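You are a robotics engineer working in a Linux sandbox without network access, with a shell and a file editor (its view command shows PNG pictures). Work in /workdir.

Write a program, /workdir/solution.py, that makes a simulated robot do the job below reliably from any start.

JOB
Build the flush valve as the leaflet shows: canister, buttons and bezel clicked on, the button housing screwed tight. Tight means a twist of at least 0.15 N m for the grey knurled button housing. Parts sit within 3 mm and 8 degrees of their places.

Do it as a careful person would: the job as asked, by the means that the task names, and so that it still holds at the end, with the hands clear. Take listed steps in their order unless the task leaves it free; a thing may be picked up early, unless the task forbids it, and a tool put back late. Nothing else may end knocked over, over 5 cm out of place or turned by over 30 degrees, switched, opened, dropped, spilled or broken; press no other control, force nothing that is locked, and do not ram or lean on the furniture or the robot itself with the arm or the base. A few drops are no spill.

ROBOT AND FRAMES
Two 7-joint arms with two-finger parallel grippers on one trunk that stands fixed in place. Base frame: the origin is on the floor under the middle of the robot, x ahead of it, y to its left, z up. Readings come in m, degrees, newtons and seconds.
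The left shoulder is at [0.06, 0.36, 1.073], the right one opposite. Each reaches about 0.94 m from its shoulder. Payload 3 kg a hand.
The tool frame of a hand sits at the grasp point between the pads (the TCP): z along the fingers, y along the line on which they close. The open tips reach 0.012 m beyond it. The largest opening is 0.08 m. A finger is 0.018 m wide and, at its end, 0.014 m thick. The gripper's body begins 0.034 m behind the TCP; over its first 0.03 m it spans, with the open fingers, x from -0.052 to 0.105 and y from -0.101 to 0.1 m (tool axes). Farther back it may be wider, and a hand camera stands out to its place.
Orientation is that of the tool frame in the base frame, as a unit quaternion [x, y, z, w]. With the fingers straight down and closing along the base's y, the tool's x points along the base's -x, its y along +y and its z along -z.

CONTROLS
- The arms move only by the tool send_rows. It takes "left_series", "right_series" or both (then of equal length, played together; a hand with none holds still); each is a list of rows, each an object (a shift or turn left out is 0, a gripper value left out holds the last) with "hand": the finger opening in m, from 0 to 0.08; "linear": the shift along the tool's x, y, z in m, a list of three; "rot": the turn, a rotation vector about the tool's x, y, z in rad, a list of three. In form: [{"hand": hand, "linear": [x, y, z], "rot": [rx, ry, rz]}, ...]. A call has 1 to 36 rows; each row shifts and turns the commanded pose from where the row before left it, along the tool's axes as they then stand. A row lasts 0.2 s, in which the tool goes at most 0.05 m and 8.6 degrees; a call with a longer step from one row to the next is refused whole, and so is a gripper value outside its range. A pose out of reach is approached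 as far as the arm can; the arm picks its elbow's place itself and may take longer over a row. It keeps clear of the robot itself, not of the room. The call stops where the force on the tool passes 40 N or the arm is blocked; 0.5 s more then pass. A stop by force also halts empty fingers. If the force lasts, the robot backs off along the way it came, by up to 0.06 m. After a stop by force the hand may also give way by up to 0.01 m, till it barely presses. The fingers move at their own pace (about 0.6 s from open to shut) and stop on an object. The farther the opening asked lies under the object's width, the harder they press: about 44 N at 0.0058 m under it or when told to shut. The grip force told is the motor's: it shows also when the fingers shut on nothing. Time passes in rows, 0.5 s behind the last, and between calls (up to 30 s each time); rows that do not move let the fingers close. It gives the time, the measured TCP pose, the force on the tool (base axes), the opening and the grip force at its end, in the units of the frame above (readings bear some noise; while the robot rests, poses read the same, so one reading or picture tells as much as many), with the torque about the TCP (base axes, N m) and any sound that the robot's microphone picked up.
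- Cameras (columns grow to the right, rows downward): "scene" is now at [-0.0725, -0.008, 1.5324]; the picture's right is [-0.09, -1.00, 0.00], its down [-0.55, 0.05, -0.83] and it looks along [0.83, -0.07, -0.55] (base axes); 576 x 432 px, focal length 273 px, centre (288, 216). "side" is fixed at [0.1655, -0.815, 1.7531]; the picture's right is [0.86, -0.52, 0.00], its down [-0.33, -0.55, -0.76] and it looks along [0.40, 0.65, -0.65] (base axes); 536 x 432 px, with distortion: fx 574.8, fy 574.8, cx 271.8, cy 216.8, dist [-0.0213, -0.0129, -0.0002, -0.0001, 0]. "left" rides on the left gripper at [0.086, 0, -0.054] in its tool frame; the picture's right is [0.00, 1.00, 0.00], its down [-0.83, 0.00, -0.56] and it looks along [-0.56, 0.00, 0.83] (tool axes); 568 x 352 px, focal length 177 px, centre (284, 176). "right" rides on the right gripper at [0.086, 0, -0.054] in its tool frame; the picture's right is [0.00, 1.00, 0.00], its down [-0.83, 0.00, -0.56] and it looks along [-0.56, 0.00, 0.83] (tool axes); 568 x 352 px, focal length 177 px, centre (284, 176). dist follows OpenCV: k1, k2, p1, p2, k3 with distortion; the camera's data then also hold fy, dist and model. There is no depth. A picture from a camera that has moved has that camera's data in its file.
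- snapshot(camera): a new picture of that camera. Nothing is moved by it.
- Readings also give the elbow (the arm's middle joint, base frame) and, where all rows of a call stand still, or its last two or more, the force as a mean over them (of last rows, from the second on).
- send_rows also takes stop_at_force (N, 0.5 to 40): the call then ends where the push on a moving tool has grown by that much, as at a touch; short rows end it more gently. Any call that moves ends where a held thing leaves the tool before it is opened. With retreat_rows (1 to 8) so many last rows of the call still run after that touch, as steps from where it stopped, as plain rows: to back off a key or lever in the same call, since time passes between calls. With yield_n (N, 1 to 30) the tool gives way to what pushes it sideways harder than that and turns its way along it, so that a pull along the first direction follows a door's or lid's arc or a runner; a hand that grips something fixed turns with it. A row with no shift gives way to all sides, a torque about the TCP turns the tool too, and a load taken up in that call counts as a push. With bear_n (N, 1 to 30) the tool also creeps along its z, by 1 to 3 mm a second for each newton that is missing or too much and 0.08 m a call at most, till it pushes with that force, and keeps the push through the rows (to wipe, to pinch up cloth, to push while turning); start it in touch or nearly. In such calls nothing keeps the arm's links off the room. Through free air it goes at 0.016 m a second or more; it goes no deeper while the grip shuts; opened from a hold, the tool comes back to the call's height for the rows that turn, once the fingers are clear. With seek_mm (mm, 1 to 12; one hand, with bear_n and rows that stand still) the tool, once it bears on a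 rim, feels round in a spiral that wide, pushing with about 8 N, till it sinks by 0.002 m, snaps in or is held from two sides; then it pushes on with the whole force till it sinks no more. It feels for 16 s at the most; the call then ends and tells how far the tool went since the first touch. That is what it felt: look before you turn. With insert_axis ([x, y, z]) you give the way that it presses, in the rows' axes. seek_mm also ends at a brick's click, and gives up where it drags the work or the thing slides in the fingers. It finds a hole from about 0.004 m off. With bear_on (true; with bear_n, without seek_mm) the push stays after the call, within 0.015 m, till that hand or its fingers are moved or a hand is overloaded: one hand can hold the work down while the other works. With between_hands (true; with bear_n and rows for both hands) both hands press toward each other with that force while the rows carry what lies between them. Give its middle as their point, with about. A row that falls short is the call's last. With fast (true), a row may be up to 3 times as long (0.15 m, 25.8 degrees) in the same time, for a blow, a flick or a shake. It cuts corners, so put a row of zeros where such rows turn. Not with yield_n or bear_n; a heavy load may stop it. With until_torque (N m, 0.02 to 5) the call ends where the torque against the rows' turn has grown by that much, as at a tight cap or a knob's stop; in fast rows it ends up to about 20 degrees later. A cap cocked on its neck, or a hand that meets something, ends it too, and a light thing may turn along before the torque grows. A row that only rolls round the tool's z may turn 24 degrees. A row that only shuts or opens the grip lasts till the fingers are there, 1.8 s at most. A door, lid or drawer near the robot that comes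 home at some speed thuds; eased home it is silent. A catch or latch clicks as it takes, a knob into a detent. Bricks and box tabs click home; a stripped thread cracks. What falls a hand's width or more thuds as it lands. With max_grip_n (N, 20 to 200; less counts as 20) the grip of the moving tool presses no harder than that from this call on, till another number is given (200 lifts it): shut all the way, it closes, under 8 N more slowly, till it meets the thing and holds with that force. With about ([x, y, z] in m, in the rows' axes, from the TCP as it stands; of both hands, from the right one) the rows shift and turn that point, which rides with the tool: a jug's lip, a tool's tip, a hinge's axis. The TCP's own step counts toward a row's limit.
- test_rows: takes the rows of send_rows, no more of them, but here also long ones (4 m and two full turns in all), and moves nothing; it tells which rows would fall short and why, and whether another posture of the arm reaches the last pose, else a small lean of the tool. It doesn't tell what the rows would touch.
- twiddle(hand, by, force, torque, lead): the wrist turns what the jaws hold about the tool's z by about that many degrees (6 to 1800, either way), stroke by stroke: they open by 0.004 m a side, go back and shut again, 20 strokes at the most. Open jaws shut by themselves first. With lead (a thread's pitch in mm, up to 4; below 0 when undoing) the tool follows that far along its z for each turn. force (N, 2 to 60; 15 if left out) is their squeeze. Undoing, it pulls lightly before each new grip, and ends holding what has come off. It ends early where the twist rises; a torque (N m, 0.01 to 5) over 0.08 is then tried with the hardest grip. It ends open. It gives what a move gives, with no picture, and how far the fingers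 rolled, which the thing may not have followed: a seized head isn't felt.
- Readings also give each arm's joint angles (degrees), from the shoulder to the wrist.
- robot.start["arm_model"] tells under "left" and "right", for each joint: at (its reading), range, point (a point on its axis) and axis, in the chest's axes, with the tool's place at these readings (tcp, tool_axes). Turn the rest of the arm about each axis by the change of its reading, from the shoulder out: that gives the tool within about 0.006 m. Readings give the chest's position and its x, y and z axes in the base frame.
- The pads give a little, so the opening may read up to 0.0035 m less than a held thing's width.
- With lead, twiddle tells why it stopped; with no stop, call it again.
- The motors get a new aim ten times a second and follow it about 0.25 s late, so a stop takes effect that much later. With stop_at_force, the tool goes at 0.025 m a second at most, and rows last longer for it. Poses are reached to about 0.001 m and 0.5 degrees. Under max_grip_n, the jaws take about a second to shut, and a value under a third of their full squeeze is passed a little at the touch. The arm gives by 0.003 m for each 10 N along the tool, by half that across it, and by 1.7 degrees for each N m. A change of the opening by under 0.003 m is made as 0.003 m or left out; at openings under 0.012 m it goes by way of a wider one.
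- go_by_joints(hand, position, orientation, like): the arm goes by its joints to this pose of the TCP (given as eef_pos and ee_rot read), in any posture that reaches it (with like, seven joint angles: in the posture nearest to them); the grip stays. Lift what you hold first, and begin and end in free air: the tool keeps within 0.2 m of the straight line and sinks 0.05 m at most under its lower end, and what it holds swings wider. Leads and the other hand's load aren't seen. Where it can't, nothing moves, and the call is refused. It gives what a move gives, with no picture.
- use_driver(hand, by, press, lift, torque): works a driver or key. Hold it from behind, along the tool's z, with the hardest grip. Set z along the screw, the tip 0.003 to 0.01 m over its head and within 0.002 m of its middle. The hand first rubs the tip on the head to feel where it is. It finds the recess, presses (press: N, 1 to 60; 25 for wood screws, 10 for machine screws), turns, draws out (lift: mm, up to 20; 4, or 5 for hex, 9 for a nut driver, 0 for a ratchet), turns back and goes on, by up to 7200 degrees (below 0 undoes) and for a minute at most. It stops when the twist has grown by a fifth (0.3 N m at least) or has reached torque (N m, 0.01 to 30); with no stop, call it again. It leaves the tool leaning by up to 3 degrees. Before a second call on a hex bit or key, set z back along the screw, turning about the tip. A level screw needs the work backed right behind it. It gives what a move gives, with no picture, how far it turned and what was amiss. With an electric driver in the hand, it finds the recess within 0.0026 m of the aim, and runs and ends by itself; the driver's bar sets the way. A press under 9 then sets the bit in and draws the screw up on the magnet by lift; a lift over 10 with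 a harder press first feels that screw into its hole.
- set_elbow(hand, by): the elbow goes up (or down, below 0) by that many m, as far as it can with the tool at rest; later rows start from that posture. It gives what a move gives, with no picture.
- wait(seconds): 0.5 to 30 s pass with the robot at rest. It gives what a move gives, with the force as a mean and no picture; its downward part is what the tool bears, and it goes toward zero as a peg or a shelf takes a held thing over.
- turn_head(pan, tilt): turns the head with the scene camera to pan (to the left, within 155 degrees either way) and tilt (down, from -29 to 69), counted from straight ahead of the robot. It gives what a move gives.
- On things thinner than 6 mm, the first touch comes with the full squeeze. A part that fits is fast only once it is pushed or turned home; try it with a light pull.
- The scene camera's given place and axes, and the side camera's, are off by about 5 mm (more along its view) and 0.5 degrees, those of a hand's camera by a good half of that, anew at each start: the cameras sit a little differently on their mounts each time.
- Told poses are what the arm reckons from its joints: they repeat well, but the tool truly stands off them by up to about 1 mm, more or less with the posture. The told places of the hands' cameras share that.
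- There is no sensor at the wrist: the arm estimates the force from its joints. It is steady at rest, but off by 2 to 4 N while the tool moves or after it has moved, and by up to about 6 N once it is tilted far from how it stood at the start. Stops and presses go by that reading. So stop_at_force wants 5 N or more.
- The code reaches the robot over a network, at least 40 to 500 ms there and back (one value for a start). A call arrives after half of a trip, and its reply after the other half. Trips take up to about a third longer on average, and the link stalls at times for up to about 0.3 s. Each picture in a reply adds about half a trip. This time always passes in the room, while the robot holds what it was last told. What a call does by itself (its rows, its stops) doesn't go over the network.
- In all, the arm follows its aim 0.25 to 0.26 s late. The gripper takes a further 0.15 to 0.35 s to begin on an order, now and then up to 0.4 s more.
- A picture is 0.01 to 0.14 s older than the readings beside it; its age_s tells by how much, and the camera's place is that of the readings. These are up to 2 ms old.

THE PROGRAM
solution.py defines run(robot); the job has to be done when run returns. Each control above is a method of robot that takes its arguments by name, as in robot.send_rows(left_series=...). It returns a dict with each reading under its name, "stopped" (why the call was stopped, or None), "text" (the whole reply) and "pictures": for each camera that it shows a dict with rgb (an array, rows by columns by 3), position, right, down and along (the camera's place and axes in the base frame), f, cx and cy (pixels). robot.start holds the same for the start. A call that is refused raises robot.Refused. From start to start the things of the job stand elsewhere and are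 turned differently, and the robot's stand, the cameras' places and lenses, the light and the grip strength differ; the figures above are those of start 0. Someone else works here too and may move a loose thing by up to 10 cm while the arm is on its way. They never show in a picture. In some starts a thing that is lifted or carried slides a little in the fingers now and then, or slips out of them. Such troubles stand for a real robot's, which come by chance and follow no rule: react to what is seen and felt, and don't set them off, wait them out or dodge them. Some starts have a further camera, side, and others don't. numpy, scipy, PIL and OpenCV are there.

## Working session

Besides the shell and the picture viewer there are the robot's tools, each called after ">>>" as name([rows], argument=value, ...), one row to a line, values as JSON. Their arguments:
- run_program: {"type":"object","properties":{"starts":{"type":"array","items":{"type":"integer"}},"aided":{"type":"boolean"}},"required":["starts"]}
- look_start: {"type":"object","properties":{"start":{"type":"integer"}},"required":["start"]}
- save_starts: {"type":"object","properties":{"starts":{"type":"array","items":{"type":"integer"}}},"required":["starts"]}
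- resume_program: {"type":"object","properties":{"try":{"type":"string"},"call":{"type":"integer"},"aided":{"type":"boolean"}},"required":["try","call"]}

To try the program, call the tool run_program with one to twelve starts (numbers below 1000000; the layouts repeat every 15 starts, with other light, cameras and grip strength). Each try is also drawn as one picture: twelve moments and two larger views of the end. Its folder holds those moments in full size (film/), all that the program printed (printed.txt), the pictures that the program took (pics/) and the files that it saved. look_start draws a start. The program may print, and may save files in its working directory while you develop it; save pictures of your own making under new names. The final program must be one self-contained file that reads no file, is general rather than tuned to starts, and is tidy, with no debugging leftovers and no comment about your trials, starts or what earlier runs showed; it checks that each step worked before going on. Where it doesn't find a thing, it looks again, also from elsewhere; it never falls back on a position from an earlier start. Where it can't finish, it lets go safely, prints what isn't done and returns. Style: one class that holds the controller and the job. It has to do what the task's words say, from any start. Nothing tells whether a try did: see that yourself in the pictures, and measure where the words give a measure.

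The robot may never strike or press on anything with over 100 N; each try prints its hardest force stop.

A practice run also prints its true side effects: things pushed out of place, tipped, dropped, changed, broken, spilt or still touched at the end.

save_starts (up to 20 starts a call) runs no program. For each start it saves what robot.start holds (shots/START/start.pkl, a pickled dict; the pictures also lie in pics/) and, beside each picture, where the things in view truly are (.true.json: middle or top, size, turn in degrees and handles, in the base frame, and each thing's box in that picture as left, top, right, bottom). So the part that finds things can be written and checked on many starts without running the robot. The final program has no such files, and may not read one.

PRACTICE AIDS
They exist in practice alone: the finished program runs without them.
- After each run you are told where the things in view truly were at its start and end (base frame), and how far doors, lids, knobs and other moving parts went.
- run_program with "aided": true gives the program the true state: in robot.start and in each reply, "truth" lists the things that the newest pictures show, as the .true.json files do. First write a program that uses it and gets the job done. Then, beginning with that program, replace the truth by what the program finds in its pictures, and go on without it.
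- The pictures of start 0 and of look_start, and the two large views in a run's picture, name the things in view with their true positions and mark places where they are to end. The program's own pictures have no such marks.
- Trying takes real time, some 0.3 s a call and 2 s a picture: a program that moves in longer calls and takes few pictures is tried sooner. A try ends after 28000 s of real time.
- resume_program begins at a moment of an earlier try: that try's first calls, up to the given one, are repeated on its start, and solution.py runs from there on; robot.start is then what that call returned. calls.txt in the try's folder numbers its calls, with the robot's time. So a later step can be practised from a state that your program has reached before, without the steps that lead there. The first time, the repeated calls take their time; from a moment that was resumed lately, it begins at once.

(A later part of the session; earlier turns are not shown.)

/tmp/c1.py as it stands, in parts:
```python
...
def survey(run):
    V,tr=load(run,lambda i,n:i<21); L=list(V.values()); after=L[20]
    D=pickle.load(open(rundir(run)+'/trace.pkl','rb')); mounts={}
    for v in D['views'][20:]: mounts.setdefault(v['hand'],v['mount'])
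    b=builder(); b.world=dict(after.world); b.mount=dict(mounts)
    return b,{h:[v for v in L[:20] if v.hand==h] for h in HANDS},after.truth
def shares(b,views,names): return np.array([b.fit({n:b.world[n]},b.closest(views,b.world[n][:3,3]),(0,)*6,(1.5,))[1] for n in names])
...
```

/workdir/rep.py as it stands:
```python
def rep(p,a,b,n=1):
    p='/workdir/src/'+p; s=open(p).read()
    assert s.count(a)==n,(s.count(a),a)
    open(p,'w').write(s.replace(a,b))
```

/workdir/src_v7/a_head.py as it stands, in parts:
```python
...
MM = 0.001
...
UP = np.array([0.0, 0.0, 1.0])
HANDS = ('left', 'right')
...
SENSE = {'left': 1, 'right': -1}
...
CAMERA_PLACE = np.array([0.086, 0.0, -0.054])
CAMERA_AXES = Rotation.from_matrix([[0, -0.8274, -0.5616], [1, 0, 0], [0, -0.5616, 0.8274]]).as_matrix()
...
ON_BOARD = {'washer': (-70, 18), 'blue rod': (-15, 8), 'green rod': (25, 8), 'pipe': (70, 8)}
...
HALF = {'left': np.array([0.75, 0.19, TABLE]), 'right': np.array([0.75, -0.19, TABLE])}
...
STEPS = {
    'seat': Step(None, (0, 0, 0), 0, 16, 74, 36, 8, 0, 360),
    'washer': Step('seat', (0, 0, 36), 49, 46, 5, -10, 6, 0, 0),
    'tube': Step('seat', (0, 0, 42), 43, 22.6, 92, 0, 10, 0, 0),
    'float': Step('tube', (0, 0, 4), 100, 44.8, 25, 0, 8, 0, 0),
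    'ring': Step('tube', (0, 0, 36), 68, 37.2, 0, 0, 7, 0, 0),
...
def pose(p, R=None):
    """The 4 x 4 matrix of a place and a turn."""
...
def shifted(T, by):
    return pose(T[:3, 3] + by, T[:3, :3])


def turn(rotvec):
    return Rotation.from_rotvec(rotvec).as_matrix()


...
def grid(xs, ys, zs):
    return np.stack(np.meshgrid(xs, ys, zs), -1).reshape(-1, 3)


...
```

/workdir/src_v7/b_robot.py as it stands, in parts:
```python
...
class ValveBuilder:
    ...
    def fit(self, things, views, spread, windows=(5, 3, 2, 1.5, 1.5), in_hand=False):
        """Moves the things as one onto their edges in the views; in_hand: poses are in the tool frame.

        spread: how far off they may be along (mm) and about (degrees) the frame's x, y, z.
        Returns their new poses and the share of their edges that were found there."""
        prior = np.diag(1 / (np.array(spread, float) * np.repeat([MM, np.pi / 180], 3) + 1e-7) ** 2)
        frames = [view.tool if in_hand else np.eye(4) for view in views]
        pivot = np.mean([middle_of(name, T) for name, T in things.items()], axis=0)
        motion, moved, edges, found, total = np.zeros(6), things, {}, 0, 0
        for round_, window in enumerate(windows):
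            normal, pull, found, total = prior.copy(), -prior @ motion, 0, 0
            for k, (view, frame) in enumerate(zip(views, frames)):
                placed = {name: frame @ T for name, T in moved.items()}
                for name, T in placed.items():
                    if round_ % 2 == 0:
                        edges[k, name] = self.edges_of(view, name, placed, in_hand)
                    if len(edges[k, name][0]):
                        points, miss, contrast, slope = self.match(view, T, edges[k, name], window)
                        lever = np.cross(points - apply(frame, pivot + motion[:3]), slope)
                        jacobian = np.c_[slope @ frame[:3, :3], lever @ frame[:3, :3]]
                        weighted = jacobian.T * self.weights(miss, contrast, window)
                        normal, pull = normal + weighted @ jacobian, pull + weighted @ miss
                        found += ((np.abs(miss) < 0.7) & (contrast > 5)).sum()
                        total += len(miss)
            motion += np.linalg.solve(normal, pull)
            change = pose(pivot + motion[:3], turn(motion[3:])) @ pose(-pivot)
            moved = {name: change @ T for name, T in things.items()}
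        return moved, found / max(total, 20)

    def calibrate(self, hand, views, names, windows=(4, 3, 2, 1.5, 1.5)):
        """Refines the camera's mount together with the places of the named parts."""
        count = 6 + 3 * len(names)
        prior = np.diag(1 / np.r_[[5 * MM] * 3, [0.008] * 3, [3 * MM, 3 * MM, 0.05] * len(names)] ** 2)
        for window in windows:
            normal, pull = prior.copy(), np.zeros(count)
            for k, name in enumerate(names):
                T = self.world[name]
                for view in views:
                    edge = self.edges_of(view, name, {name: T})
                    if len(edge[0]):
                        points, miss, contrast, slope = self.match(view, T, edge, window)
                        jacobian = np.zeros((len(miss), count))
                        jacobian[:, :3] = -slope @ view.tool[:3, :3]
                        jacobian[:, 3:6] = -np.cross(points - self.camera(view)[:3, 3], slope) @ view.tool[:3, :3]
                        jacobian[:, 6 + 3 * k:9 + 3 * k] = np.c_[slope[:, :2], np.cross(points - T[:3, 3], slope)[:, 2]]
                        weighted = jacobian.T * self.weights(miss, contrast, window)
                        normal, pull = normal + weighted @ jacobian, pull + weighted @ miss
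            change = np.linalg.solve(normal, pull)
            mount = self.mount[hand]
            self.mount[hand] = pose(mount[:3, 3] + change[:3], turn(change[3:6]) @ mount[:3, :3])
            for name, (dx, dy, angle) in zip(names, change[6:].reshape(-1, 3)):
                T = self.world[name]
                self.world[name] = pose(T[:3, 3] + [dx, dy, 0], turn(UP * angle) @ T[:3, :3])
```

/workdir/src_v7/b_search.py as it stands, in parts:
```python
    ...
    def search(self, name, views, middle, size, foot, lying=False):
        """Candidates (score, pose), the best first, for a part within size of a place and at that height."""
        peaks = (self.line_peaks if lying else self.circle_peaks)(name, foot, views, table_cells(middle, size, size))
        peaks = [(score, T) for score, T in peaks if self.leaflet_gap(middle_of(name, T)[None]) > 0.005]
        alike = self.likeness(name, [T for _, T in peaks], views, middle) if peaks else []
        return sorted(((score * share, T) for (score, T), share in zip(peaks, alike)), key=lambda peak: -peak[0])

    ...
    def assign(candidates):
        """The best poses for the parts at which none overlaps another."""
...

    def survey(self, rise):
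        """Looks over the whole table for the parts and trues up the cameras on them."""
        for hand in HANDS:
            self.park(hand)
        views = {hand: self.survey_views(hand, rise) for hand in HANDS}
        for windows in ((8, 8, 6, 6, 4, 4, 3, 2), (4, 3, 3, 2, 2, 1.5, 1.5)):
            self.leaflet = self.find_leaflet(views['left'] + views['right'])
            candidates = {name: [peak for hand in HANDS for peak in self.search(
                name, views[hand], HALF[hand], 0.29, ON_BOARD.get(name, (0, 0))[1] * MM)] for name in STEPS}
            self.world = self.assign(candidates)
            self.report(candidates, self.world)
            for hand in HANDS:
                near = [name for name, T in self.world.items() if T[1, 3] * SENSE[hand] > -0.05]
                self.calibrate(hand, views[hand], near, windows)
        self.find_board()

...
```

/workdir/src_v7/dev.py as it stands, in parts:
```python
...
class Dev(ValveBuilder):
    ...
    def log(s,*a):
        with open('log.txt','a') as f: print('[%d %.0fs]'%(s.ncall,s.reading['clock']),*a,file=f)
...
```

```bash
cd /workdir && sed -n 320,600p src/c_job.py; cat src/z_run.py; cat src/dev.py; cat src/x4.py; cat mk.sh; cat /tmp/c1.py /tmp/c3.py; cp -r src src_v7
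```

```text
                if self.clicks > clicks if step.click else level < plan.drop + 0.003:
                    return
            self.held[hand].doubtful = True
            self.go(hand, self.carrying_pose(plan, goal, over), step=0.01)
        raise Trouble(f'the {name} does not go on')

    def press(self, hand, force):
        """Presses the held part down, slanting inward by as much as the arm bends outward."""
        inward = yawed(bearing(hand, self.aimed(hand)[:3, 3])) @ [-0.1, 0, -1]
        self.move(hand, shifted(self.aimed(hand), inward * 0.025), step=0.002, stop_at_force=min(force, 34))
        self.log('click', force, self.reading[hand + '_contact_force'])

    def twist(self, hand, degrees, press, **options):
        """Turns the held housing clockwise while pressing on it, giving way to what pushes the tool sideways."""
        T, count = self.tool(hand), int(abs(degrees) / 8) + 1
        bend = yawed(bearing(hand, T[:3, 3]))[:, 0] * (press - self.push(hand)) * 0.055 * MM
        give = np.array(self.reading[hand + '_contact_force']) * [0.08, 0.08, 0] * MM
        rows = [{'rot': [0, 0, float(np.radians(degrees / count))]} for _ in range(count)] + [{}] * 3
        rows[0]['linear'] = ((give - bend) @ T[:3, :3]).tolist()
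        self.call('send_rows', **{hand + '_series': rows}, bear_n=press, **options)
        self.aim[hand] = shifted(self.read_pose(hand), -UP * self.push(hand) * 0.55 * MM)
        self.turned += heading_of(hand, T) - heading_of(hand, self.tool(hand))
        self.log('twist %.0f' % degrees, (self.tool(hand) - T)[:3, 3] * 1000, 'roll %.0f turned %.0f' % (wrist_roll(hand, self.tool(hand)), self.turned),
                 self.reading[hand + '_contact_force'], self.reading[hand + '_moment'])
        return self.reading[hand + '_moment'][2]

    def let_go(self, hand):
        """Takes the push off a part of the valve and releases it."""
        for _ in range(3):
            if self.push(hand) > 4:
                T = self.tool(hand)
                self.aim[hand] = shifted(self.read_pose(hand), -UP * self.push(hand) * 0.55 * MM)
                self.move(hand, T, rest=2)
        self.release(hand)

    def on_thread(self, name):
        """The housing's pose where the hand left it, as far down as it has been turned."""
        T, sunk = self.world[name], THREAD_LENGTH * min(self.turned / THREAD_TURN, 1)
        return pose([*T[:2, 3], self.goal(name)[2, 3] - sunk], yawed(yaw_of(T)))

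    def take_top(self, name):
        """Takes the housing from above, the wrist wound up for a clockwise turn. Returns the hand."""
        step, self.world[name] = STEPS[name], self.on_thread(name)
        p = apply(self.world[name], UP * (step.floor + 14.5) * MM)
        hand = nearest_hand(p)
        heading = bearing(hand, p) + {'left': 100, 'right': 190}[hand]
        self.grasp(hand, name, pose(p, hand_axes(heading)), step.width * MM)
        return hand

    # ------------------------------------------------------------------ the job

    def take_stock(self, base):
        """Surveys the table, from another height each time, and tells whether the work can begin on the base.

        A part that three surveys do not show is looked for more closely when its turn comes."""
        self.survey(0.02 * (self.attempt % 3))
        unseen = [name for name in STEPS if name not in self.world]
        if base in unseen or (unseen and self.attempt < 2):
            return False
        self.lost = {name: (HALF['left'] + HALF['right']) / 2 for name in unseen}
        self.built = [base]
        return True

    def draw_seat_near(self):
        """Shifts the seat a little if one of the arms would have to stretch over it."""
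        def stretch(T, which=max):
            return which(np.linalg.norm((T[:3, 3] - SHOULDER[hand])[:2]) for hand in HANDS)

        def room(T):
            others = np.array([W[:2, 3] for name, W in self.world.items() if name not in self.built])
            return min(np.linalg.norm(others - apply(T, [x, 0, 0])[:2], axis=1).min() for x in (0, 0.058))

        seat = self.world['seat']
        if self.home is not None and stretch(seat, min) < 0.78:
            return
        limit = max(0.04, stretch(seat, min) - 0.765)
        places = [shifted(seat, by * limit) for by in grid(np.arange(-8, 1), np.arange(-8, 9), [0]) / 8
                  if np.linalg.norm(by) <= 1]
        places = [T for T in places if room(T) >= min(room(seat), 0.078) and self.clearance(
            apply(T, hull_points('seat')) * [1, 1, 0] + UP * TABLE, self.built) > 0.015]
        best = min(places + [seat], key=lambda T: max(stretch(T), 0.755) + 0.1 * np.linalg.norm(T - seat))
        if stretch(seat) > 0.775 and stretch(seat) - stretch(best) > 0.01:
            plan = self.plan('seat', [SimpleNamespace(poses=[best], entry=0.0, slack=0.0, final=False)])
            self.log('===== seat', plan.hand, (best - seat)[:3, 3] * 1000)
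            self.grasp(plan.hand, 'seat', plan.pick, plan.width)
            self.go(plan.hand, shifted(self.aimed(plan.hand), UP * 0.005), step=0.003)
            self.set_down(plan)
            self.world.update({name: self.goal(name) for name in self.built[1:]})
        self.home = best

    def in_place(self, name):
        return not toppled(self.world[name]) and np.linalg.norm((self.world[name] - self.goal(name))[:3, 3]) < 0.003

    def check(self, hand, name, drop):
        """Makes sure by eye that a part has come down to its place from where it was let go."""
        goal = self.goal(name)
        for rise in (0, 0.02):
            views = self.look(hand, shifted(self.aimed(hand), UP * rise)) if rise else [self.snap(hand)]
            found, share = max((self.fit({name: T}, views, (1, 1, 1.5, 2, 2, 3)) for T in self.landings(name, drop)),
                               key=lambda outcome: outcome[1])
            self.world.update(found)
            self.tr(name)
            alike = self.likeness(name, [found[name]], views, goal[:3, 3])[0]
            if share > 0.42 and alike > 0.25 and self.in_place(name):
                return
        raise self.missing(name, f'the {name} has not ended in its place')

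    def put_on(self, name):
        """Brings a part to its place or, where that cannot be, to a better spot. Tells whether it is in place."""
        step = STEPS[name]
        loose = not step.click and name != 'housing'
        if len(self.built) < 3:
            self.draw_seat_near()
        if not (loose and self.in_place(name)):
            direct = not (step.symmetry and toppled(self.world[name]))
            plan = self.plan(name, [self.on_valve(name)] * direct + self.on_table(name))
            hand = plan.hand
            self.log('=====', name, hand, 'pitch %.0f %.0f rolls %.0f %.0f drop %.0f' % (180 - tilt_of(plan.pick), 180 - tilt_of(plan.place), wrist_roll(hand, plan.pick), wrist_roll(hand, plan.place), plan.drop * 1000), '' if plan.final else 'to table')
            self.grasp(hand, name, plan.pick, plan.width)
            self.go(hand, shifted(self.aimed(hand), UP * 0.04), step=0.015)
            self.mishap(hand, name)
            if not plan.final:
                self.set_down(plan)
                return False
            self.insert(name, plan)
            if not loose:
                self.built.append(name)
                return True
            self.release(hand)
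            self.check(hand, name, plan.drop)
        self.world[name] = self.goal(name)
        self.built.append(name)
        return True

    def holding(self):
        return next((hand for hand in HANDS if self.held[hand]), None)

    def tighten(self, name):
        """Runs the housing down its thread and twists it until the pipe stops the brace, which is dragged along."""
        hand, yaw, twists = self.holding(), yaw_of(self.world['seat']), []
        while len(twists) < 3 or np.mean(twists[-2:]) < min(np.median(twists[:4]), 0.12) + TIGHT:
            if self.turned > THREAD_TURN + 400:
                raise Trouble('the housing does not get tight')
            room = 145 + SENSE[hand] * (wrist_roll(hand, self.tool(hand)) + 45) if hand else 0
            closing = self.turned > THREAD_TURN - 28
            if room < (70 if closing and not twists else 10) or tilt_of(self.tool(hand)) < 178 or len(twists) > 23:
                if hand:
                    self.let_go(hand)
                hand = self.take_top(name)
                self.tr('housing', 'canister', 'seat')
                if twists and wrap(yaw - yaw_of(self.world['seat'])) > 12:
                    break
                twists = twists[:4]
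            elif not closing:
                self.twist(hand, min(room, 100, THREAD_TURN - 23 - self.turned), 8, until_torque=0.45)
            else:
                twists.append(self.twist(hand, 2.5 if self.turned > THREAD_TURN - 3 else 4, 28))
        self.log('turned', self.turned)
        return hand

    def screw(self, name):
        """Screws the housing tight, eases the clamped stack back, and tells whether the brace is in line again.

        Under a light press and in small steps the stack turns on the seat, and the thread holds."""
        hand = self.tighten(name)
        self.yaws('tight')
        for degrees in [0] + [self.drag / 9] * 9:
            self.twist(hand, -degrees, (12, 14, 17, 9)[self.attempt % 4])
        self.let_go(hand)
        self.world[name] = self.on_thread(name)
        seat = self.world['seat']
        views = self.look(hand, upright(hand, apply(seat, [0.05, 0, 0.2]), yaw_of(seat) + 180))
        self.measure_valve(name, views)
        for part in ('seat', 'brace'):
            self.world.update(self.refit([part], views, 12))
        self.world['pipe'] = self.goal('pipe')
        askance = wrap(yaw_of(self.world['brace']) - yaw_of(self.world['seat']), 180)
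        self.yaws('back, seen B-S %.1f' % askance)
        self.drag = np.clip(self.drag - askance, BRACE_DRAG - 5, BRACE_DRAG + 5)
        return abs(askance) < 3.5 + 0.5 * self.attempt

    def poke(self, name):
        """Presses a part of the valve down with the fingertips; on the bezel they stand beside the buttons."""
        def over(rise):
            top = apply(self.world[name], UP * (height_of(name) + 0.012 + rise))
            return upright(hand, top, yaw_of(self.world.get('housing', np.eye(4))), 180)

        hand = nearest_hand(self.world[name][:3, 3])
        self.park(HANDS[hand == 'left'])
        self.measure_valve(STEPS[name].mate, self.look(hand, over(0.03), 0.032 * (name == 'bezel')))
        self.settle(hand, over(0.01), np.zeros(3))
        if not self.move(hand, over(-0.008), step=0.002, stop_at_force=6):
            raise Trouble(f'the {name} is not in its place')
        self.press(hand, 30 + self.attempt)
        self.go(hand, over(0.03), step=0.01)

    def press_home(self, name):
        """Lets go of the part put on last and, while a catch is open, presses the uppermost parts in turn."""
        if hand := self.holding():
            self.let_go(hand)
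            self.world[name] = self.goal(name)
        if self.undone:
            uppermost = [part for part in ('large button', 'small button', 'bezel') if part in self.built] or [name]
            self.log('===== poke', uppermost[self.attempt % len(uppermost)])
            self.poke(uppermost[self.attempt % len(uppermost)])
        return not self.undone

    def put_away(self, hand):
        """Sets the held part down on a free spot or, with no way to one, right where it is."""
        held = self.held[hand]
        plans = (self.best_place(hand, held, target) for target in self.on_table(held.name))
        with suppress(Trouble, StopIteration):
            self.set_down(next(filter(None, plans)))
        if self.held[hand]:
            self.let_down(hand, apply(self.aimed(hand), self.bulk(hand))[:, 2].min() - TABLE + 0.003)
            raise self.missing(held.name, f'there was no free spot for the {held.name}')

    def free_hands(self):
        """Lets go of whatever the hands hold, in its place or on the table, and draws them up."""
        for hand, held in self.held.items():
            if held:
                (self.let_go if held.name in self.built else self.put_away)(hand)
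            elif self.opening(hand) > 0.003 and self.reading[hand + '_grasp_force'] > 5:
                self.set_fingers(hand, self.opening(hand) + PLAY)
            if self.aimed(hand)[2, 3] < TABLE + 0.17:
                self.move(hand, shifted(self.aimed(hand), UP * (TABLE + 0.175 - self.aimed(hand)[2, 3])))

    def withdraw(self):
        """Lets go safely of whatever is still held, and takes both hands away from the work."""
        for _ in range(3):
            with suppress(Trouble):
                if self.holding() or self.lost:
                    self.free_hands()
                for hand in HANDS:
                    self.park(hand)
                return
        print('The hands could not be taken clear.')

    def persist(self, action, name):
        """Does one step until it has worked; after any trouble, frees the hands and finds what is missing."""
        troubled = False
        for self.attempt in range(8):
            try:
                if troubled:
                    self.free_hands()
                for part in [part for part in ('seat', name) if part in self.lost]:
                    self.find_again(part, self.lost[part])
                    self.tr(part)
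                    self.log('note found', part, ps(self.world[part]))
                    self.lost.pop(part, None)
                if action(name):
                    return
            except Trouble as trouble:
                troubled = True
                print(f'{name}: {trouble}')
                self.log('note', trouble)
                self.checkpoint('trouble')
        raise Trouble(f'giving up on the {name}')

    def build(self):
        """Does the leaflet's steps in their order, and ends with the hands empty and clear."""
        base, *to_do = STEPS
        try:
            self.persist(self.take_stock, base)
            while to_do:
                name = to_do[0]
                self.persist(self.put_on, name)
                if name == 'housing':
                    self.checkpoint('screw')
                    self.persist(self.screw, name)
                if name == 'housing' or STEPS[name].click:
                    self.persist(self.press_home, name)
                self.checkpoint(name)
                to_do.pop(0)
        except Trouble as trouble:
            print(trouble)
        finally:
            print(f'Not done: {", ".join(to_do)}.' if to_do else 'The flush valve is built.')
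            self.withdraw()


def run(robot):
    ValveBuilder(robot).build()

# ---------------------------------------------------------------- development harness
import sys, pickle, time, zlib, base64, traceback
np.set_printoptions(precision=2, suppress=True, linewidth=170)
NAMES={'valve seat':'seat','red seal washer':'washer','black piston tube':'tube','yellow float':'float','steel weight ring':'ring','white overflow pipe':'pipe','orange pipe brace':'brace','blue push rod':'blue rod','green push rod':'green rod','blue valve canister':'canister','grey knurled button housing':'housing','large flush button':'large button','small flush button':'small button','chrome button bezel':'bezel','valve parts board':'board'}
def true_poses(truth):
    out={}
    for t in truth or []:
        if t['name'] in NAMES:
            n=NAMES[t['name']]; R=yawed(t['yaw']); p=np.array([*t['centre'][:2],t['foot_top_z'][0]])
            if n=='seat': p-=R@[0.015,0,0]
            if t.get('tilt',0)>20: p=np.array(t['centre']); R=R@turn([0,np.radians(t['tilt']),0])
            out[n]=pose(p,R)
    return out
def ps(T): return '%s yaw %.1f tilt %.1f'%(np.round(T[:3,3]*1000,1),heading_along(T) if toppled(T) else yaw_of(T),tilt_of(T))
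class Dev(ValveBuilder):
    def __init__(s,robot):
        s.topple={}; s.ncall=0; s.trace=[]; s.tiles=[]; s.truth={}; s.views=[]
        super().__init__(robot); s.truth.update(true_poses(robot.start.get('truth')))
    def log(s,*a):
        with open('log.txt','a') as f: print('[%d %.0fs]'%(s.ncall,s.reading['clock']),*a,file=f)
    def state_of(self, hand, goal):
        T = self.tool(hand) @ self.held[hand].pose
        return (T[:3, 3] - goal[:3, 3]) * 1000, '%.2f' % tilt_of(T), self.reading[hand + '_contact_force'], self.opening(hand) * 1000
    def mishap(s,hand,name):
        """practice only: has the fingers open during the next carry"""
        if name in s.topple: s.drop_at=s.topple.pop(name)
    def call(s,control,**kw):
        key=next((k for k in kw if k.endswith('_series')),None)
        if key and getattr(s,'drop_at',None) is not None:
            hand=key[:-7]; rows=kw[key]; k=int(s.drop_at*len(rows)); s.drop_at=None; held=s.held[hand]
            rows=[dict(r) for r in rows[:k+4]]; rows[max(k-1,0)]['hand']=min(held.width+.02,.08); s.held[hand]=None
            super().call(control,**{key:rows}); s.aim[hand]=s.read_pose(hand); s.world[held.name]=s.tool(hand)@held.pose
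            raise s.missing(held.name,'the %s was let fall'%held.name)
        return super().call(control,**kw)
    def note(s,control,kw,rep):
        s.ncall+=1
        new=true_poses(rep.get('truth')); busy=[h.name for h in s.held.values() if h]+s.built
        for n,T in new.items():
            if n in s.truth and n not in busy and np.linalg.norm((T-s.truth[n])[:3,3])>.004: s.log('note moved',n,(T-s.truth[n])[:3,3]*1000,'yaw %.0f'%wrap(yaw_of(T)-yaw_of(s.truth[n])))
        s.truth.update(new)
        s.trace.append((s.ncall,control,{k:(v if 'series' not in k else len(v)) for k,v in kw.items()},rep['text'],rep.get('truth')))
        known=('stops so far','left_mean force','right_mean force','stopped','text','clock','truth','pictures','taken','chest position','chest axes','head pan, tilt')
        extra={k:v for k,v in rep.items() if k not in known and not any(k.endswith(e) for e in('_eef_pos','_ee_rot','_contact_force','_moment','_gripper_width','_grasp_force','_joint angles','_elbow',"z of"))}
        extra={k:v for k,v in extra.items() if not k.startswith('stopped')}
        if extra or rep['stopped']: s.log('  >>',(rep['stopped'] or '')[:70],extra or '')
    def snap(s,hand):
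        v=super().snap(hand); v.n=s.ncall
        s.views.append(dict(n=v.n,hand=hand,tool=v.tool,f=v.f,opening=s.opening(hand),centre=v.centre,mount=s.mount[hand].copy(),world=dict(s.world),held=None if not s.held[hand] else (s.held[hand].name,s.held[hand].pose.copy()),truth=dict(s.truth)))
        return v
    def fit(s,things,views,spread,*a,**kw):
        out=super().fit(things,views,spread,*a,**kw)
        if kw.get('in_hand') and not np.allclose(list(things.values())[0],s.held[views[0].hand].pose) or sys._getframe(2).f_code.co_name=='refit' or sys._getframe(1).f_code.co_name=='refit' and len(a[0])>4: return out
        s.trace.append((s.ncall,'fit',dict(things=things,views=[v.n for v in views],spread=spread,a=a,kw=kw,out=out,world=dict(s.world),mount=dict(s.mount),held={h:x and (x.name,x.pose.copy()) for h,x in s.held.items()}),'',None))
        n=list(things)[0]; A,B=things[n],out[0][n]
        s.log('    fit',list(things),'H' if kw.get('in_hand') else '',len(views),'d',(B-A)[:3,3]*1000,'r',np.degrees(Rotation.from_matrix(B[:3,:3]@A[:3,:3].T).as_rotvec()),'share %.2f'%out[1])
        return out
    def take_stock(s,base):
        ok=super().take_stock(base)
        s.log('leaflet',ps(s.leaflet)); s.log('err',*['%s %.1f'%(n[:4],1000*np.linalg.norm((T-s.truth[n])[:3,3])) for n,T in s.world.items() if n in s.truth])
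        s.checkpoint('survey'); return ok
    def state(s): return {k:getattr(s,k) for k in('aim','offset','mount','held','world','leaflet','built','truth','clicks','undone','ncall','lost','home','turned','topple')}
    def checkpoint(s,tag):
        pickle.dump(s.state(),open('state_%d.pkl'%s.ncall,'wb')); s.log('== checkpoint',tag)
    def restore(s,blob):
        S=[pickle.loads(base64.b64decode(x)) for x in blob]
        S=min(S,key=lambda S:sum(difference(S['aim'][h],s.read_pose(h)) for h in HANDS))
        for k,v in S.items(): setattr(s,k,v)
        if 'snaps' in S: s.clicks=sum(STEPS[n].click>0 for n in s.built); s.undone=s.clicks-S['snaps']+S['pops']
    def dump(s):
        pickle.dump(dict(trace=s.trace,views=s.views),open('trace.pkl','wb'))
    def report(s,C,found):
        out=[]
        for n in STEPS:
            c=sorted(C[n],key=lambda o:-o[0])
            if not c: continue
            if n not in found: out.append(n[:4]+' MISSING %.0f'%(100*c[0][0])); continue
            sc=[x for x,T in c if T is found[n]][0]; riv=[x for x,T in c if np.linalg.norm((T-found[n])[:2,3])>.012 and apart(n,T,found)]
            err=np.linalg.norm((found[n]-s.truth[n])[:3,3])*1000 if n in s.truth else -1
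            out.append('%s %.0f/%.0f'%(n[:4],100*sc,100*(riv or [0])[0])+(' ERR%.0f'%err if err>6 else ''))
        s.log('found',*out)
    def tr(s,*names):
        s.log('truth',*['%s %s;'%(n,ps(s.truth[n])) for n in names if n in s.truth])
    def yaws(s,tag):
        t=s.truth
        if all(n in t for n in('seat','canister','brace','housing')):
            S,C,B,H=(yaw_of(t[n]) for n in('seat','canister','brace','housing')); s.log('note yaws',tag,'| true S %.0f H-C %.0f B-S %.0f'%(S,wrap(H-C),wrap(B-S,180)))
        else: s.log('note yaws',tag)
TOPPLE=['tube','tube','canister','pipe','green rod','blue rod','small button','large button','float','bezel','housing']; NTOP=0
def run(robot):
    b=Dev(robot)
    try:
        if 'BLOB' in globals() and robot.start['clock']>5:
            b.restore(BLOB)
            if b.lost: b.free_hands()
            if b.built[-1]=='housing' and b.holding(): b.persist(b.screw,'housing'); b.persist(b.press_home,'housing')
            b.topple.update(globals().get('MORE',{}))
            for name in list(STEPS)[len(b.built):]:
                b.persist(b.put_on,name)
                if name=='housing': b.checkpoint('screw'); b.persist(b.screw,name)
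                if name=='housing' or STEPS[name].click: b.persist(b.press_home,name)
                b.checkpoint(name)
                if name==globals().get('LAST'): break
            b.withdraw()
        else:
            rng=np.random.default_rng(int(robot.start['pictures']['scene']['rgb'].sum()))
            b.topple={str(n):rng.uniform(0,.7) for n in rng.permutation(TOPPLE)[:NTOP]}; b.log('topple',b.topple)
            b.build()
        print('done',b.reading['clock'],b.clicks,b.undone)
    except Exception:
        b.log(traceback.format_exc()); print(traceback.format_exc()[-100:])
    b.dump()
#!/bin/bash
# mk.sh xfile [state.pkl ...]
cd /workdir/src; cat [a-c]_*.py dev.py > ../solution.py; x=$1; shift
if [ -n "$1" ]; then echo "BLOB=[" >> ../solution.py; for f in "$@"; do echo "'$(base64 -w0 /workdir/$f)'," >> ../solution.py; done; echo "]" >> ../solution.py; fi
cat $x.py >> ../solution.py; python -m py_compile ../solution.py
exec(open('/workdir/off.py').read())
def survey(run):
    V,tr=load(run,lambda i,n:i<21); L=list(V.values()); after=L[20]
    D=pickle.load(open(rundir(run)+'/trace.pkl','rb')); mounts={}
    for v in D['views'][20:]: mounts.setdefault(v['hand'],v['mount'])
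    b=builder(); b.world=dict(after.world); b.mount=dict(mounts)
    return b,{h:[v for v in L[:20] if v.hand==h] for h in HANDS},after.truth
def shares(b,views,names): return np.array([b.fit({n:b.world[n]},b.closest(views,b.world[n][:3,3]),(0,)*6,(1.5,))[1] for n in names])
if __name__=='__main__':
  for run in sys.argv[1:]:
    b,views,truth=survey(run)
    for h in HANDS:
        near=[n for n,T in b.world.items() if T[1,3]*SENSE[h]>-.05 and n!='board']
        for k in range(5):
            print(run,h,mstr(b.mount[h]),'f %.1f'%views[h][0].f,'share',shares(b,views[h],near),'err %.1f'%np.mean([1000*np.linalg.norm((b.world[n]-truth[n])[:2,3]) for n in near]))
            b.calibrate(h,views[h],near,(4,3,3,2,2,1.5,1.5))
exec(open('/tmp/c1.py').read().split("if __name__")[0])
rng=np.random.default_rng(int(sys.argv[1]))
runs=sorted(glob.glob('runs/05[01]*')); rng.shuffle(runs)
def rounds(b,views,h,plan):
    for windows in plan:
        names=[n for n in STEPS if n in near]
        C={n:b.search(n,views,HALF[h],.29,ON_BOARD.get(n,(0,0))[1]*MM) for n in names}
        b.world=b.assign(C); b.calibrate(h,views,list(b.world),windows)
for d in runs[:7]:
    b,views,truth=survey(d); h=HANDS[rng.integers(2)]
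    near=[n for n,T in b.world.items() if T[1,3]*SENSE[h]>-.05 and n!='board']
    for k in range(3): b.calibrate(h,views[h],near,(4,3,3,2,2,1.5,1.5))
    good=b.mount[h].copy(); a=rng.uniform(0,6.3); off=np.r_[np.cos(a)*rng.uniform(7,11),np.sin(a)*rng.uniform(5,8),rng.normal(0,4)]
    o='%s %s %s'%(d[5:],h[0],off)
    for plan in ([(8,8,6,6,4,4,3,2),(4,3,3,2,2,1.5,1.5)],[(12,)*4+(8,)*4+(6,)*4+(4,)*4+(3,2),(4,)*4+(3,)*4+(2,2,1.5,1.5)]):
        b.mount[h]=pose(good[:3,3]+off*MM,CAMERA_AXES); t=time.process_time(); rounds(b,views[h],h,plan)
        o+=' | %s %.2f n%d %.0fs'%(np.round((b.mount[h]-good)[:3,3]*1000,1),shares(b,views[h],list(b.world)).mean(),len(b.world),time.process_time()-t)
    print(o,flush=True)
```

```bash
cd /workdir && cat > /tmp/p1.py <<'EOF'
from rep import rep
rep('b_robot.py','''    def calibrate(self, hand, views, names, windows=(4, 3, 2, 1.5, 1.5)):
        """Refines the camera's mount together with the places of the named parts."""
''','''    def calibrate(self, hand, views, names, windows):
        """Refines the camera's mount together with the places of the named parts. Returns the share of edges found."""
''')
rep('b_robot.py','''            normal, pull = prior.copy(), np.zeros(count)
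''','''            normal, pull, found, total = prior.copy(), np.zeros(count), 0, 0
''')
rep('b_robot.py','''                        normal, pull = normal + weighted @ jacobian, pull + weighted @ miss
            change = np.linalg.solve(normal, pull)
''','''                        normal, pull = normal + weighted @ jacobian, pull + weighted @ miss
                        found += ((np.abs(miss) < 0.7) & (contrast > 5)).sum()
                        total += len(miss)
            change = np.linalg.solve(normal, pull)
''')
rep('b_robot.py','''                self.world[name] = pose(T[:3, 3] + [dx, dy, 0], turn(UP * angle) @ T[:3, :3])
''','''                self.world[name] = pose(T[:3, 3] + [dx, dy, 0], turn(UP * angle) @ T[:3, :3])
        return found / max(total, 20)
''')
EOF
python /tmp/p1.py; cat off.py | head -60; cat > /tmp/c4.py <<'EOF'
exec(open('/tmp/c1.py').read().split("if __name__")[0])
for d in sorted(glob.glob('runs/05[01]*')):
    b,views,truth=survey(d); o=d[5:]
    for h in HANDS:
        near=[n for n,T in b.world.items() if T[1,3]*SENSE[h]>-.05 and n!='board']
        t=time.process_time(); o+=' | %s n%d %.2f %.2f %.1fs'%(h[0],len(near),b.calibrate(h,views[h],near,(1.5,)),b.calibrate(h,views[h],near,(4,3,3,2,2,1.5,1.5)),time.process_time()-t)
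    print(o,flush=True)
EOF
python /tmp/c4.py
```

```text
"""offline helpers"""
import pickle,glob,re,sys,time,json,os
from PIL import Image
def source(extra=()):
    return ''.join(open(f).read() for f in sorted(glob.glob('/workdir/src/[a-c]_*.py')))+open('/workdir/src/dev.py').read()
exec(compile(source(),'all','exec'))
class Fake:
    def __init__(s): s.start=pickle.load(open('/workdir/shots/0/start.pkl','rb'))
def rundir(run): return run if os.path.isdir(run) else glob.glob(f'/workdir/runs/{run}')[0]
def _B(v):
    b=ValveBuilder(Fake()); b.mount[v.hand]=v.mount; return b
def load(run,sel=None):
    d=rundir(run); D=pickle.load(open(d+'/trace.pkl','rb'))
    files=sorted(f for f in glob.glob(d+'/pics/*.png') if not os.path.basename(f).startswith('000'))
    files.sort(key=lambda f:int(os.path.basename(f).split('_')[0]))
    files=[f for f in files if 'left' in f or 'right' in f][-len(D['views']):]
    V={}
    for v,f in zip(D['views'],files):
        if sel is not None and not sel(len(V),v['n']): continue
        v=SimpleNamespace(**v); v.file=f; v.rgb=np.asarray(Image.open(f).convert('RGB')); v.image=cv2.GaussianBlur(v.rgb.astype(np.float32),(0,0),.6); v.strength=edge_strength(v.image); v.depth=_B(v).gripper_depth(v,v.opening); V[v.n]=v
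    return V,D['trace']
def builder(v=None):
    b=ValveBuilder(Fake())
    if v is not None:
        b.mount[v.hand]=v.mount; b.world=dict(v.world); b.held[v.hand]=v.held and SimpleNamespace(name=v.held[0],pose=v.held[1])
    return b
def tile(b,v,things,S=320,label='',pad=24):
    uv=[b.project(v,apply(T,b.edges_of(v,n,dict(things))[0])) for n,T in things]
    allp=np.vstack([b.project(v,apply(T,hull_points(n))) for n,T in things]); allp=np.clip(allp,0,[568,352])
    mid=(allp.max(0)+allp.min(0))/2; z=S/((allp.max(0)-allp.min(0)).max()+pad)
    A=np.array([[z,0,S/2-z*mid[0]],[0,z,S/2-z*mid[1]]]); im=cv2.warpAffine(v.rgb,A,(S,S),flags=cv2.INTER_CUBIC)
    for k,U in enumerate(uv):
        for u in U: cv2.circle(im,tuple(np.round((u*z+A[:,2])*8).astype(int)),7,[(255,0,255),(0,255,255),(0,255,0)][k%3],-1,cv2.LINE_AA,3)
    cv2.putText(im,'%s %s'%(v.n,label),(2,12),0,.45,(0,255,0)); return im
def sheet(tiles,out='/tmp/a.png',cols=5):
    tiles=list(tiles)
    while len(tiles)%cols: tiles.append(tiles[0]*0)
    Image.fromarray(np.vstack([np.hstack(tiles[i:i+cols]) for i in range(0,len(tiles),cols)])).save(out)
def mstr(M): return '%s %s'%((M[:3,3]-CAMERA_PLACE)*1000,np.degrees(Rotation.from_matrix(M[:3,:3]@CAMERA_AXES.T).as_rotvec()))
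def fits(run,sel,cols=5,S=300,out='/tmp/a.png'):
    """tiles of the logged fits for which sel(call,kw) holds"""
    V,tr=load(run); tiles=[]
    for n,c,kw,_,_ in tr:
        if c=='fit' and sel(n,kw):
            for k in kw['views']:
                v=V[k]; b=builder(v); b.mount=kw['mount']; b.world=kw['world']; h=kw['held'][v.hand]; b.held[v.hand]=h and SimpleNamespace(name=h[0],pose=h[1])
                th=[(nm,v.tool@T if kw['kw'].get('in_hand') else T) for nm,T in kw['out'][0].items()]
                tiles.append(tile(b,v,th,S,label=list(kw['things'])[-1]+' %.2f'%kw['out'][1]))
    sheet(tiles,out,cols)
def crops(run,ns,box=(164,60,404,300),z=1.5,cols=4,out='/tmp/a.png'):
    V,tr=load(run); tiles=[]
    for n in ns:
        im=cv2.resize(V[n].rgb[box[1]:box[3],box[0]:box[2]],None,fx=z,fy=z,interpolation=cv2.INTER_CUBIC); cv2.putText(im,str(n),(2,12),0,.45,(0,255,0)); tiles.append(im)
    sheet(tiles,out,cols)
050_start176 | l n7 0.71 0.73 1.8s | r n8 0.76 0.80 1.6s
050_start177 | l n7 0.66 0.70 1.9s | r n8 0.70 0.75 1.5s
050_start178 | l n7 0.82 0.88 2.0s | r n8 0.78 0.86 1.5s
050_start179 | l n7 0.85 0.89 1.8s | r n8 0.77 0.84 1.6s
050_start180 | l n7 0.67 0.71 1.8s | r n8 0.82 0.84 1.5s
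050_start181 | l n7 0.80 0.81 1.9s | r n8 0.84 0.86 1.5s
050_start182 | l n7 0.79 0.84 1.9s | r n8 0.74 0.80 1.6s
050_start183 | l n7 0.71 0.76 1.9s | r n8 0.79 0.83 1.6s
050_start184 | l n7 0.78 0.84 1.8s | r n8 0.68 0.82 1.5s
050_start185 | l n7 0.87 0.88 1.9s | r n8 0.79 0.78 1.2s
050_start186 | l n7 0.86 0.89 1.7s | r n8 0.70 0.76 1.4s
050_start187 | l n7 0.73 0.76 1.5s | r n8 0.78 0.82 1.6s
051_start184 | l n7 0.78 0.83 1.8s | r n8 0.70 0.82 1.5s
051_start188 | l n7 0.85 0.87 1.9s | r n8 0.79 0.84 1.6s
051_start189 | l n7 0.80 0.84 1.9s | r n8 0.75 0.85 1.5s
051_start190 | l n7 0.75 0.78 2.0s | r n8 0.81 0.86 1.7s
051_start191 | l n7 0.88 0.90 1.8s | r n8 0.77 0.79 1.6s
051_start192 | l n7 0.37 0.43 2.0s | r n8 0.85 0.85 1.6s
051_start193 | l n7 0.81 0.89 2.0s | r n8 0.73 0.84 1.6s
051_start194 | l n7 0.83 0.86 1.5s | r n8 0.75 0.87 1.3s
051_start195 | l n7 0.76 0.83 1.5s | r n8 0.71 0.78 1.1s
051_start196 | l n7 0.83 0.86 1.4s | r n8 0.73 0.74 1.2s
051_start197 | l n7 0.81 0.82 1.4s | r n8 0.71 0.78 1.2s
051_start198 | l n7 0.75 0.78 1.4s | r n8 0.77 0.80 1.2s
```

```bash
cd /workdir && python sm.py 051_start197 | cut -c1-420
```

```text
## runs/051_start197
44/92s washer right p20 20 -20 -11 d9 .85 g45.9 .59 h.84 H.89 X X X X X X X o v10.2 <moved washer [ 1.  0. -9.] yaw 0> .85 .30
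93/207s tube left p5 5 0 4 d0 .85 g22.4 .46 .87 h.73 H.73 o v0.3 .79
121/253s float left p0 0 0 -2 d43 .81 .79 g43.9 .84 .77 h.70 H.74 o v42.19 <moved float [  0.  -1. -41.] yaw 0> .75 .79 .51 .40 .42 .41 .39 .25 .71 .75 .43 .38 .37 .41 .45 .29 <the float has not ended in its place> .93 .76 .38 .28 .19 .45 .42 .38 .37 .39 .39 .75 .55 .49 .79 .80 .54 .33 .40 .41 .43 .40 .39 .00 .53 .93 .42 .36 .29 .37 .00 .35 .27 .40 .34 .20 .58 .00 .31 .46 .46 .35 .54 .00 .37 .44 .39 .33 .00 .34 .42 .
161/322s ring left p0 0 -10 -5 d22 .72 g36.6 .78 .71 h.76 H.76 o v21.24 <moved ring [  0.   0. -20.] yaw 0> .64 .67 .43 .31 .71 .67 .52 .42
194/391s canister left p40 40 0 3 d0 .76 .75 g31.7 .82 .82 h.72 H.92 o v1.53 SNAP click28
220/437s pipe right p10 10 0 -75 d0 .64 g29.0 .49 .74 h.71 H.71 o v-0.57 .56
248/484s brace left p0 0 -63 -52 d0 .90 .24 g44.2 .73 .89 h.69 H.69 o v0.57 .78 .77 .53
273/528s housing left p0 0 -30 -9 d0 .89 g47.2 THUD <the housing slipped out of the fingers> .96 .42 .31 .32 .31 .32 .28 .34 .40 .27 .26 .21 <found housing [668.4 151.6 740. ] yaw -57.2 tilt 0.0>
296/568s housing left p0 0 -20 -22 d0 .92 g47.2 .72 .87 h.93 H.93 o v0.06 .68 g47.5 .69 g47.5 .65 g47.5 turned 746.8 <yaws tight | true S -84 H-C 19 B-S -10> .61 <yaws back, seen B-S -1.2 | true S -81 H-C 20 B-S -1>
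404/761s green rod right p10 10 0 -5 d2 .71 g9.2 .40 .35 .38 .39 .41 .38 .31 .15 .30 .20 .36 .23 .44 .20 .44 h.64 H.82 <replanned True> .35 .26 .26 .27 .34 .26 .34 .34 .00 .00 .15 .22 .23 .27 .35 <the valve is not where it was> .88 .22 .22 .23 .37 .26 .16 .17 .16 .16 .45 .36 .33 .25 .22 .23 .23 .27 .23 .16 .23 .23 .20 .23 .22 .28 .26 .19 .23 .21 .27 .23 .55 .43 .39 .22 .24 .22 .32 .27 .23 .21 .21 .28 .25 .27 .24 .28 
527/1080s green rod left p0 0 -40 -3 d1 .95 .96 g8.9 .67 h.62 H.89 o v1.19 .78
552/1130s blue rod right p15 15 0 -16 d7 .16 .51 g11.9 .46 h.62 H.80 [-0.81 -0.09 -2.87] swing 0.1 X X X X X X X X X X X .59 h.67 H.82 [-1.34  0.76  2.05] swing 4.4 X X X o v6.46 <moved blue rod [-2.  0. -4.] yaw 4> .68 .43
633/1270s small button right p0 0 0 -51 d0 .36 .90 g15.8 .67 h.65 H.65 X o SNAP v0.35
659/1314s large button right p0 0 -110 -47 d0 .34 .84 POP <the fingers met something on their way down to the large button> SNAP .93 .39 .45 .61 .59 .53 .51 .42 .38 .42 <found large button [ 780.7 -102.2  740. ] yaw 0.0 tilt 0.0>
676/1346s large button right p0 0 -120 -47 d0 .73 <the fingers met something on their way down to the large button> .95 .34 .39 .55 .58 .47 .39 .41 .34 .45 <found large button [ 780.9 -102.3  740. ] yaw -0.0 tilt 0.0>
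693/1378s large button right p0 0 -120 -47 d0 .66 .77 <the right arm stopped: stopped in row 3 (right hand): the arm was blocked (forearm on something outside)>
703/1394s large button right p0 0 -130 -47 d0 .82 <the fingers met something on their way down to the large button> .94 .39 .41 .61 .55 .47 .37 .36 .34 <found large button [ 780.8 -102.5  740. ] yaw 0.0 tilt 0.0>
720/1423s large button right p0 0 -100 -47 d0 .79 .85 <the fingers met something on their way down to the large button> .96 .41 .38 .56 .56 .38 .30 .36 .42 <found large button [ 780.8 -102.2  740. ] yaw -0.0 tilt 0.0>
737/1455s large button right p0 0 -90 -47 d0 .80 .84 <the fingers met something on their way down to the large button> .85 .44 .46 .56 .54 .18 .18 .44 .37 <found large button [ 780.5 -102.3  740. ] yaw 0.0 tilt 0.0>
754/1488s large button right p0 0 -120 -47 d0 .74 <the fingers met something on their way down to the large button> .93 .43 .48 .58 .63 .46 .31 .41 .49 <found large button [ 780.5 -102.1  740. ] yaw -0.0 tilt 0.0>
771/1520s large button right p0 0 -120 -47 d0 .72 .78 <the right arm stopped: stopped in row 3 (right hand): the arm was blocked (forearm on something outside)>
```

```bash
cd /workdir && cat > /tmp/p2.py <<'EOF'
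from rep import rep
rep('b_search.py','''    def survey(self, rise):
''','''    def true_up(self, hand, views, windows):
        """Calibrates a camera on the parts on its side and, while few edges fit, again from another guess."""
        mount, world, outcomes = self.mount[hand], self.world, []
        names = [name for name, T in world.items() if T[1, 3] * SENSE[hand] > -0.05]
        for guess in sorted(grid([0, -0.006, 0.006], [0, -0.006, 0.006], [0]), key=np.linalg.norm):
            self.mount[hand], self.world = shifted(mount, guess), dict(world)
            outcomes.append((self.calibrate(hand, views, names, windows), self.mount[hand], self.world))
            self.log('calibrated', hand, '%.2f' % outcomes[-1][0], (self.mount[hand][:3, 3] - CAMERA_PLACE) * 1000)
            if outcomes[-1][0] > 0.62:
                break
        _, self.mount[hand], self.world = max(outcomes, key=lambda outcome: outcome[0])

    def survey(self, rise):
''')
rep('b_search.py','''        for windows in ((8, 8, 6, 6, 4, 4, 3, 2), (4, 3, 3, 2, 2, 1.5, 1.5)):
''','''        for windows in (np.repeat([12, 8, 6, 4, 3, 2], 3), np.repeat([4, 3, 2, 1.5], 3)):
''')
rep('b_search.py','''                near = [name for name, T in self.world.items() if T[1, 3] * SENSE[hand] > -0.05]
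                self.calibrate(hand, views[hand], near, windows)
''','''                self.true_up(hand, views[hand], windows)
''')
EOF
python /tmp/p2.py; cat > /tmp/c3.py <<'EOF'
exec(open('/tmp/c1.py').read().split("if __name__")[0])
rng=np.random.default_rng(int(sys.argv[1]))
runs=sorted(glob.glob('runs/05[01]*')); rng.shuffle(runs)
def rounds(b,views,h,plan):
    for windows in plan:
        names=[n for n in STEPS if n in near]
        C={n:b.search(n,views,HALF[h],.29,ON_BOARD.get(n,(0,0))[1]*MM) for n in names}
        b.world=b.assign(C); b.true_up(h,views,windows)
for d in runs[:7]:
    b,views,truth=survey(d); h=HANDS[rng.integers(2)]; S=[]
    b.log=lambda *a:S.append(a[2]) if a[0]=='calibrated' else None
    near=[n for n,T in b.world.items() if T[1,3]*SENSE[h]>-.05 and n!='board']
    for k in range(3): b.calibrate(h,views[h],near,(4,3,3,2,2,1.5,1.5))
    good=b.mount[h].copy(); a=rng.uniform(0,6.3); off=np.r_[np.cos(a)*rng.uniform(7,11),np.sin(a)*rng.uniform(5,8),rng.normal(0,4)]
    o='%s %s %s'%(d[5:],h[0],off)
    for plan in ([np.repeat([12, 8, 6, 4, 3, 2], 3), np.repeat([4, 3, 2, 1.5], 3)],):
        b.mount[h]=pose(good[:3,3]+off*MM,CAMERA_AXES); t=time.process_time(); rounds(b,views[h],h,plan)
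        o+=' | %s %.2f n%d/%d %.0fs err %.1f'%(np.round((b.mount[h]-good)[:3,3]*1000,1),shares(b,views[h],list(b.world)).mean(),len(b.world),len(near),time.process_time()-t,max(1000*np.linalg.norm((b.world[n]-truth[n])[:2,3]) for n in b.world))
    print(o,*S,flush=True)
EOF
sed -i 's/^class Fake:/ValveBuilder.log=lambda *a:None\nclass Fake:/' off.py
(python /tmp/c3.py 1 > /tmp/c3a.txt 2>&1 &) ; python /tmp/c3.py 2; sleep 20; cat /tmp/c3a.txt
```

```text
051_start197 l [ 9.56 -1.16 -3.57] | [-0.  0. -0.] 0.92 n7/7 12s err 1.3 0.86 0.90
051_start195 r [-5.17  6.3   1.64] | [-0. -0. -0.] 0.80 n8/8 10s err 0.9 0.77 0.78
051_start194 r [ 7.96 -3.15 -6.92] | [ 0.  0. -0.] 0.86 n8/8 9s err 1.0 0.82 0.86
051_start189 l [6.17 4.68 4.31] | [-0.1 -0.  -0. ] 0.83 n7/7 17s err 1.1 0.47 0.81 0.81
051_start191 l [-5.24 -5.2   3.47] | [-0.  0.  0.] 0.91 n7/7 13s err 1.9 0.91 0.90
050_start183 r [ 5.76 -5.78  7.21] | [-0. -0.  0.] 0.86 n8/8 27s err 1.5 0.41 0.46 0.39 0.40 0.41 0.34 0.35 0.71 0.83
050_start182 l [-9.77  0.02 -0.94] | [-0.1  0.   0. ] 0.86 n7/7 39s err 1.1 0.50 0.42 0.52 0.50 0.46 0.42 0.47 0.41 0.51 0.83
050_start177 r [-2.93  5.09 -1.17] | [-0.1  0.  -0.1] 0.75 n8/8 10s err 2.6 0.74 0.70
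051_start196 r [-0.82  5.82  5.18] | [-0.  0.  0.] 0.77 n8/8 10s err 2.7 0.73 0.74
050_start183 l [10.79 -0.75 -0.7 ] | [-0.1 -0.  -0. ] 0.79 n7/7 15s err 1.4 0.38 0.73 0.74
051_start192 r [5.77 5.55 8.47] | [-0.  0. -0.] 0.85 n8/8 30s err 1.6 0.52 0.50 0.43 0.50 0.49 0.55 0.47 0.44 0.35 0.85
051_start191 l [-7.14 -4.84  2.59] | [-0.  0.  0.] 0.91 n7/7 13s err 1.9 0.91 0.90
051_start198 l [-8.68 -0.97  0.44] | [-0. -0.  0.] 0.81 n7/7 21s err 1.4 0.47 0.43 0.78 0.78
051_start197 l [ 5.74 -4.57 -3.78] | [-0.  0.  0.] 0.92 n7/7 13s err 1.3 0.90 0.90
```

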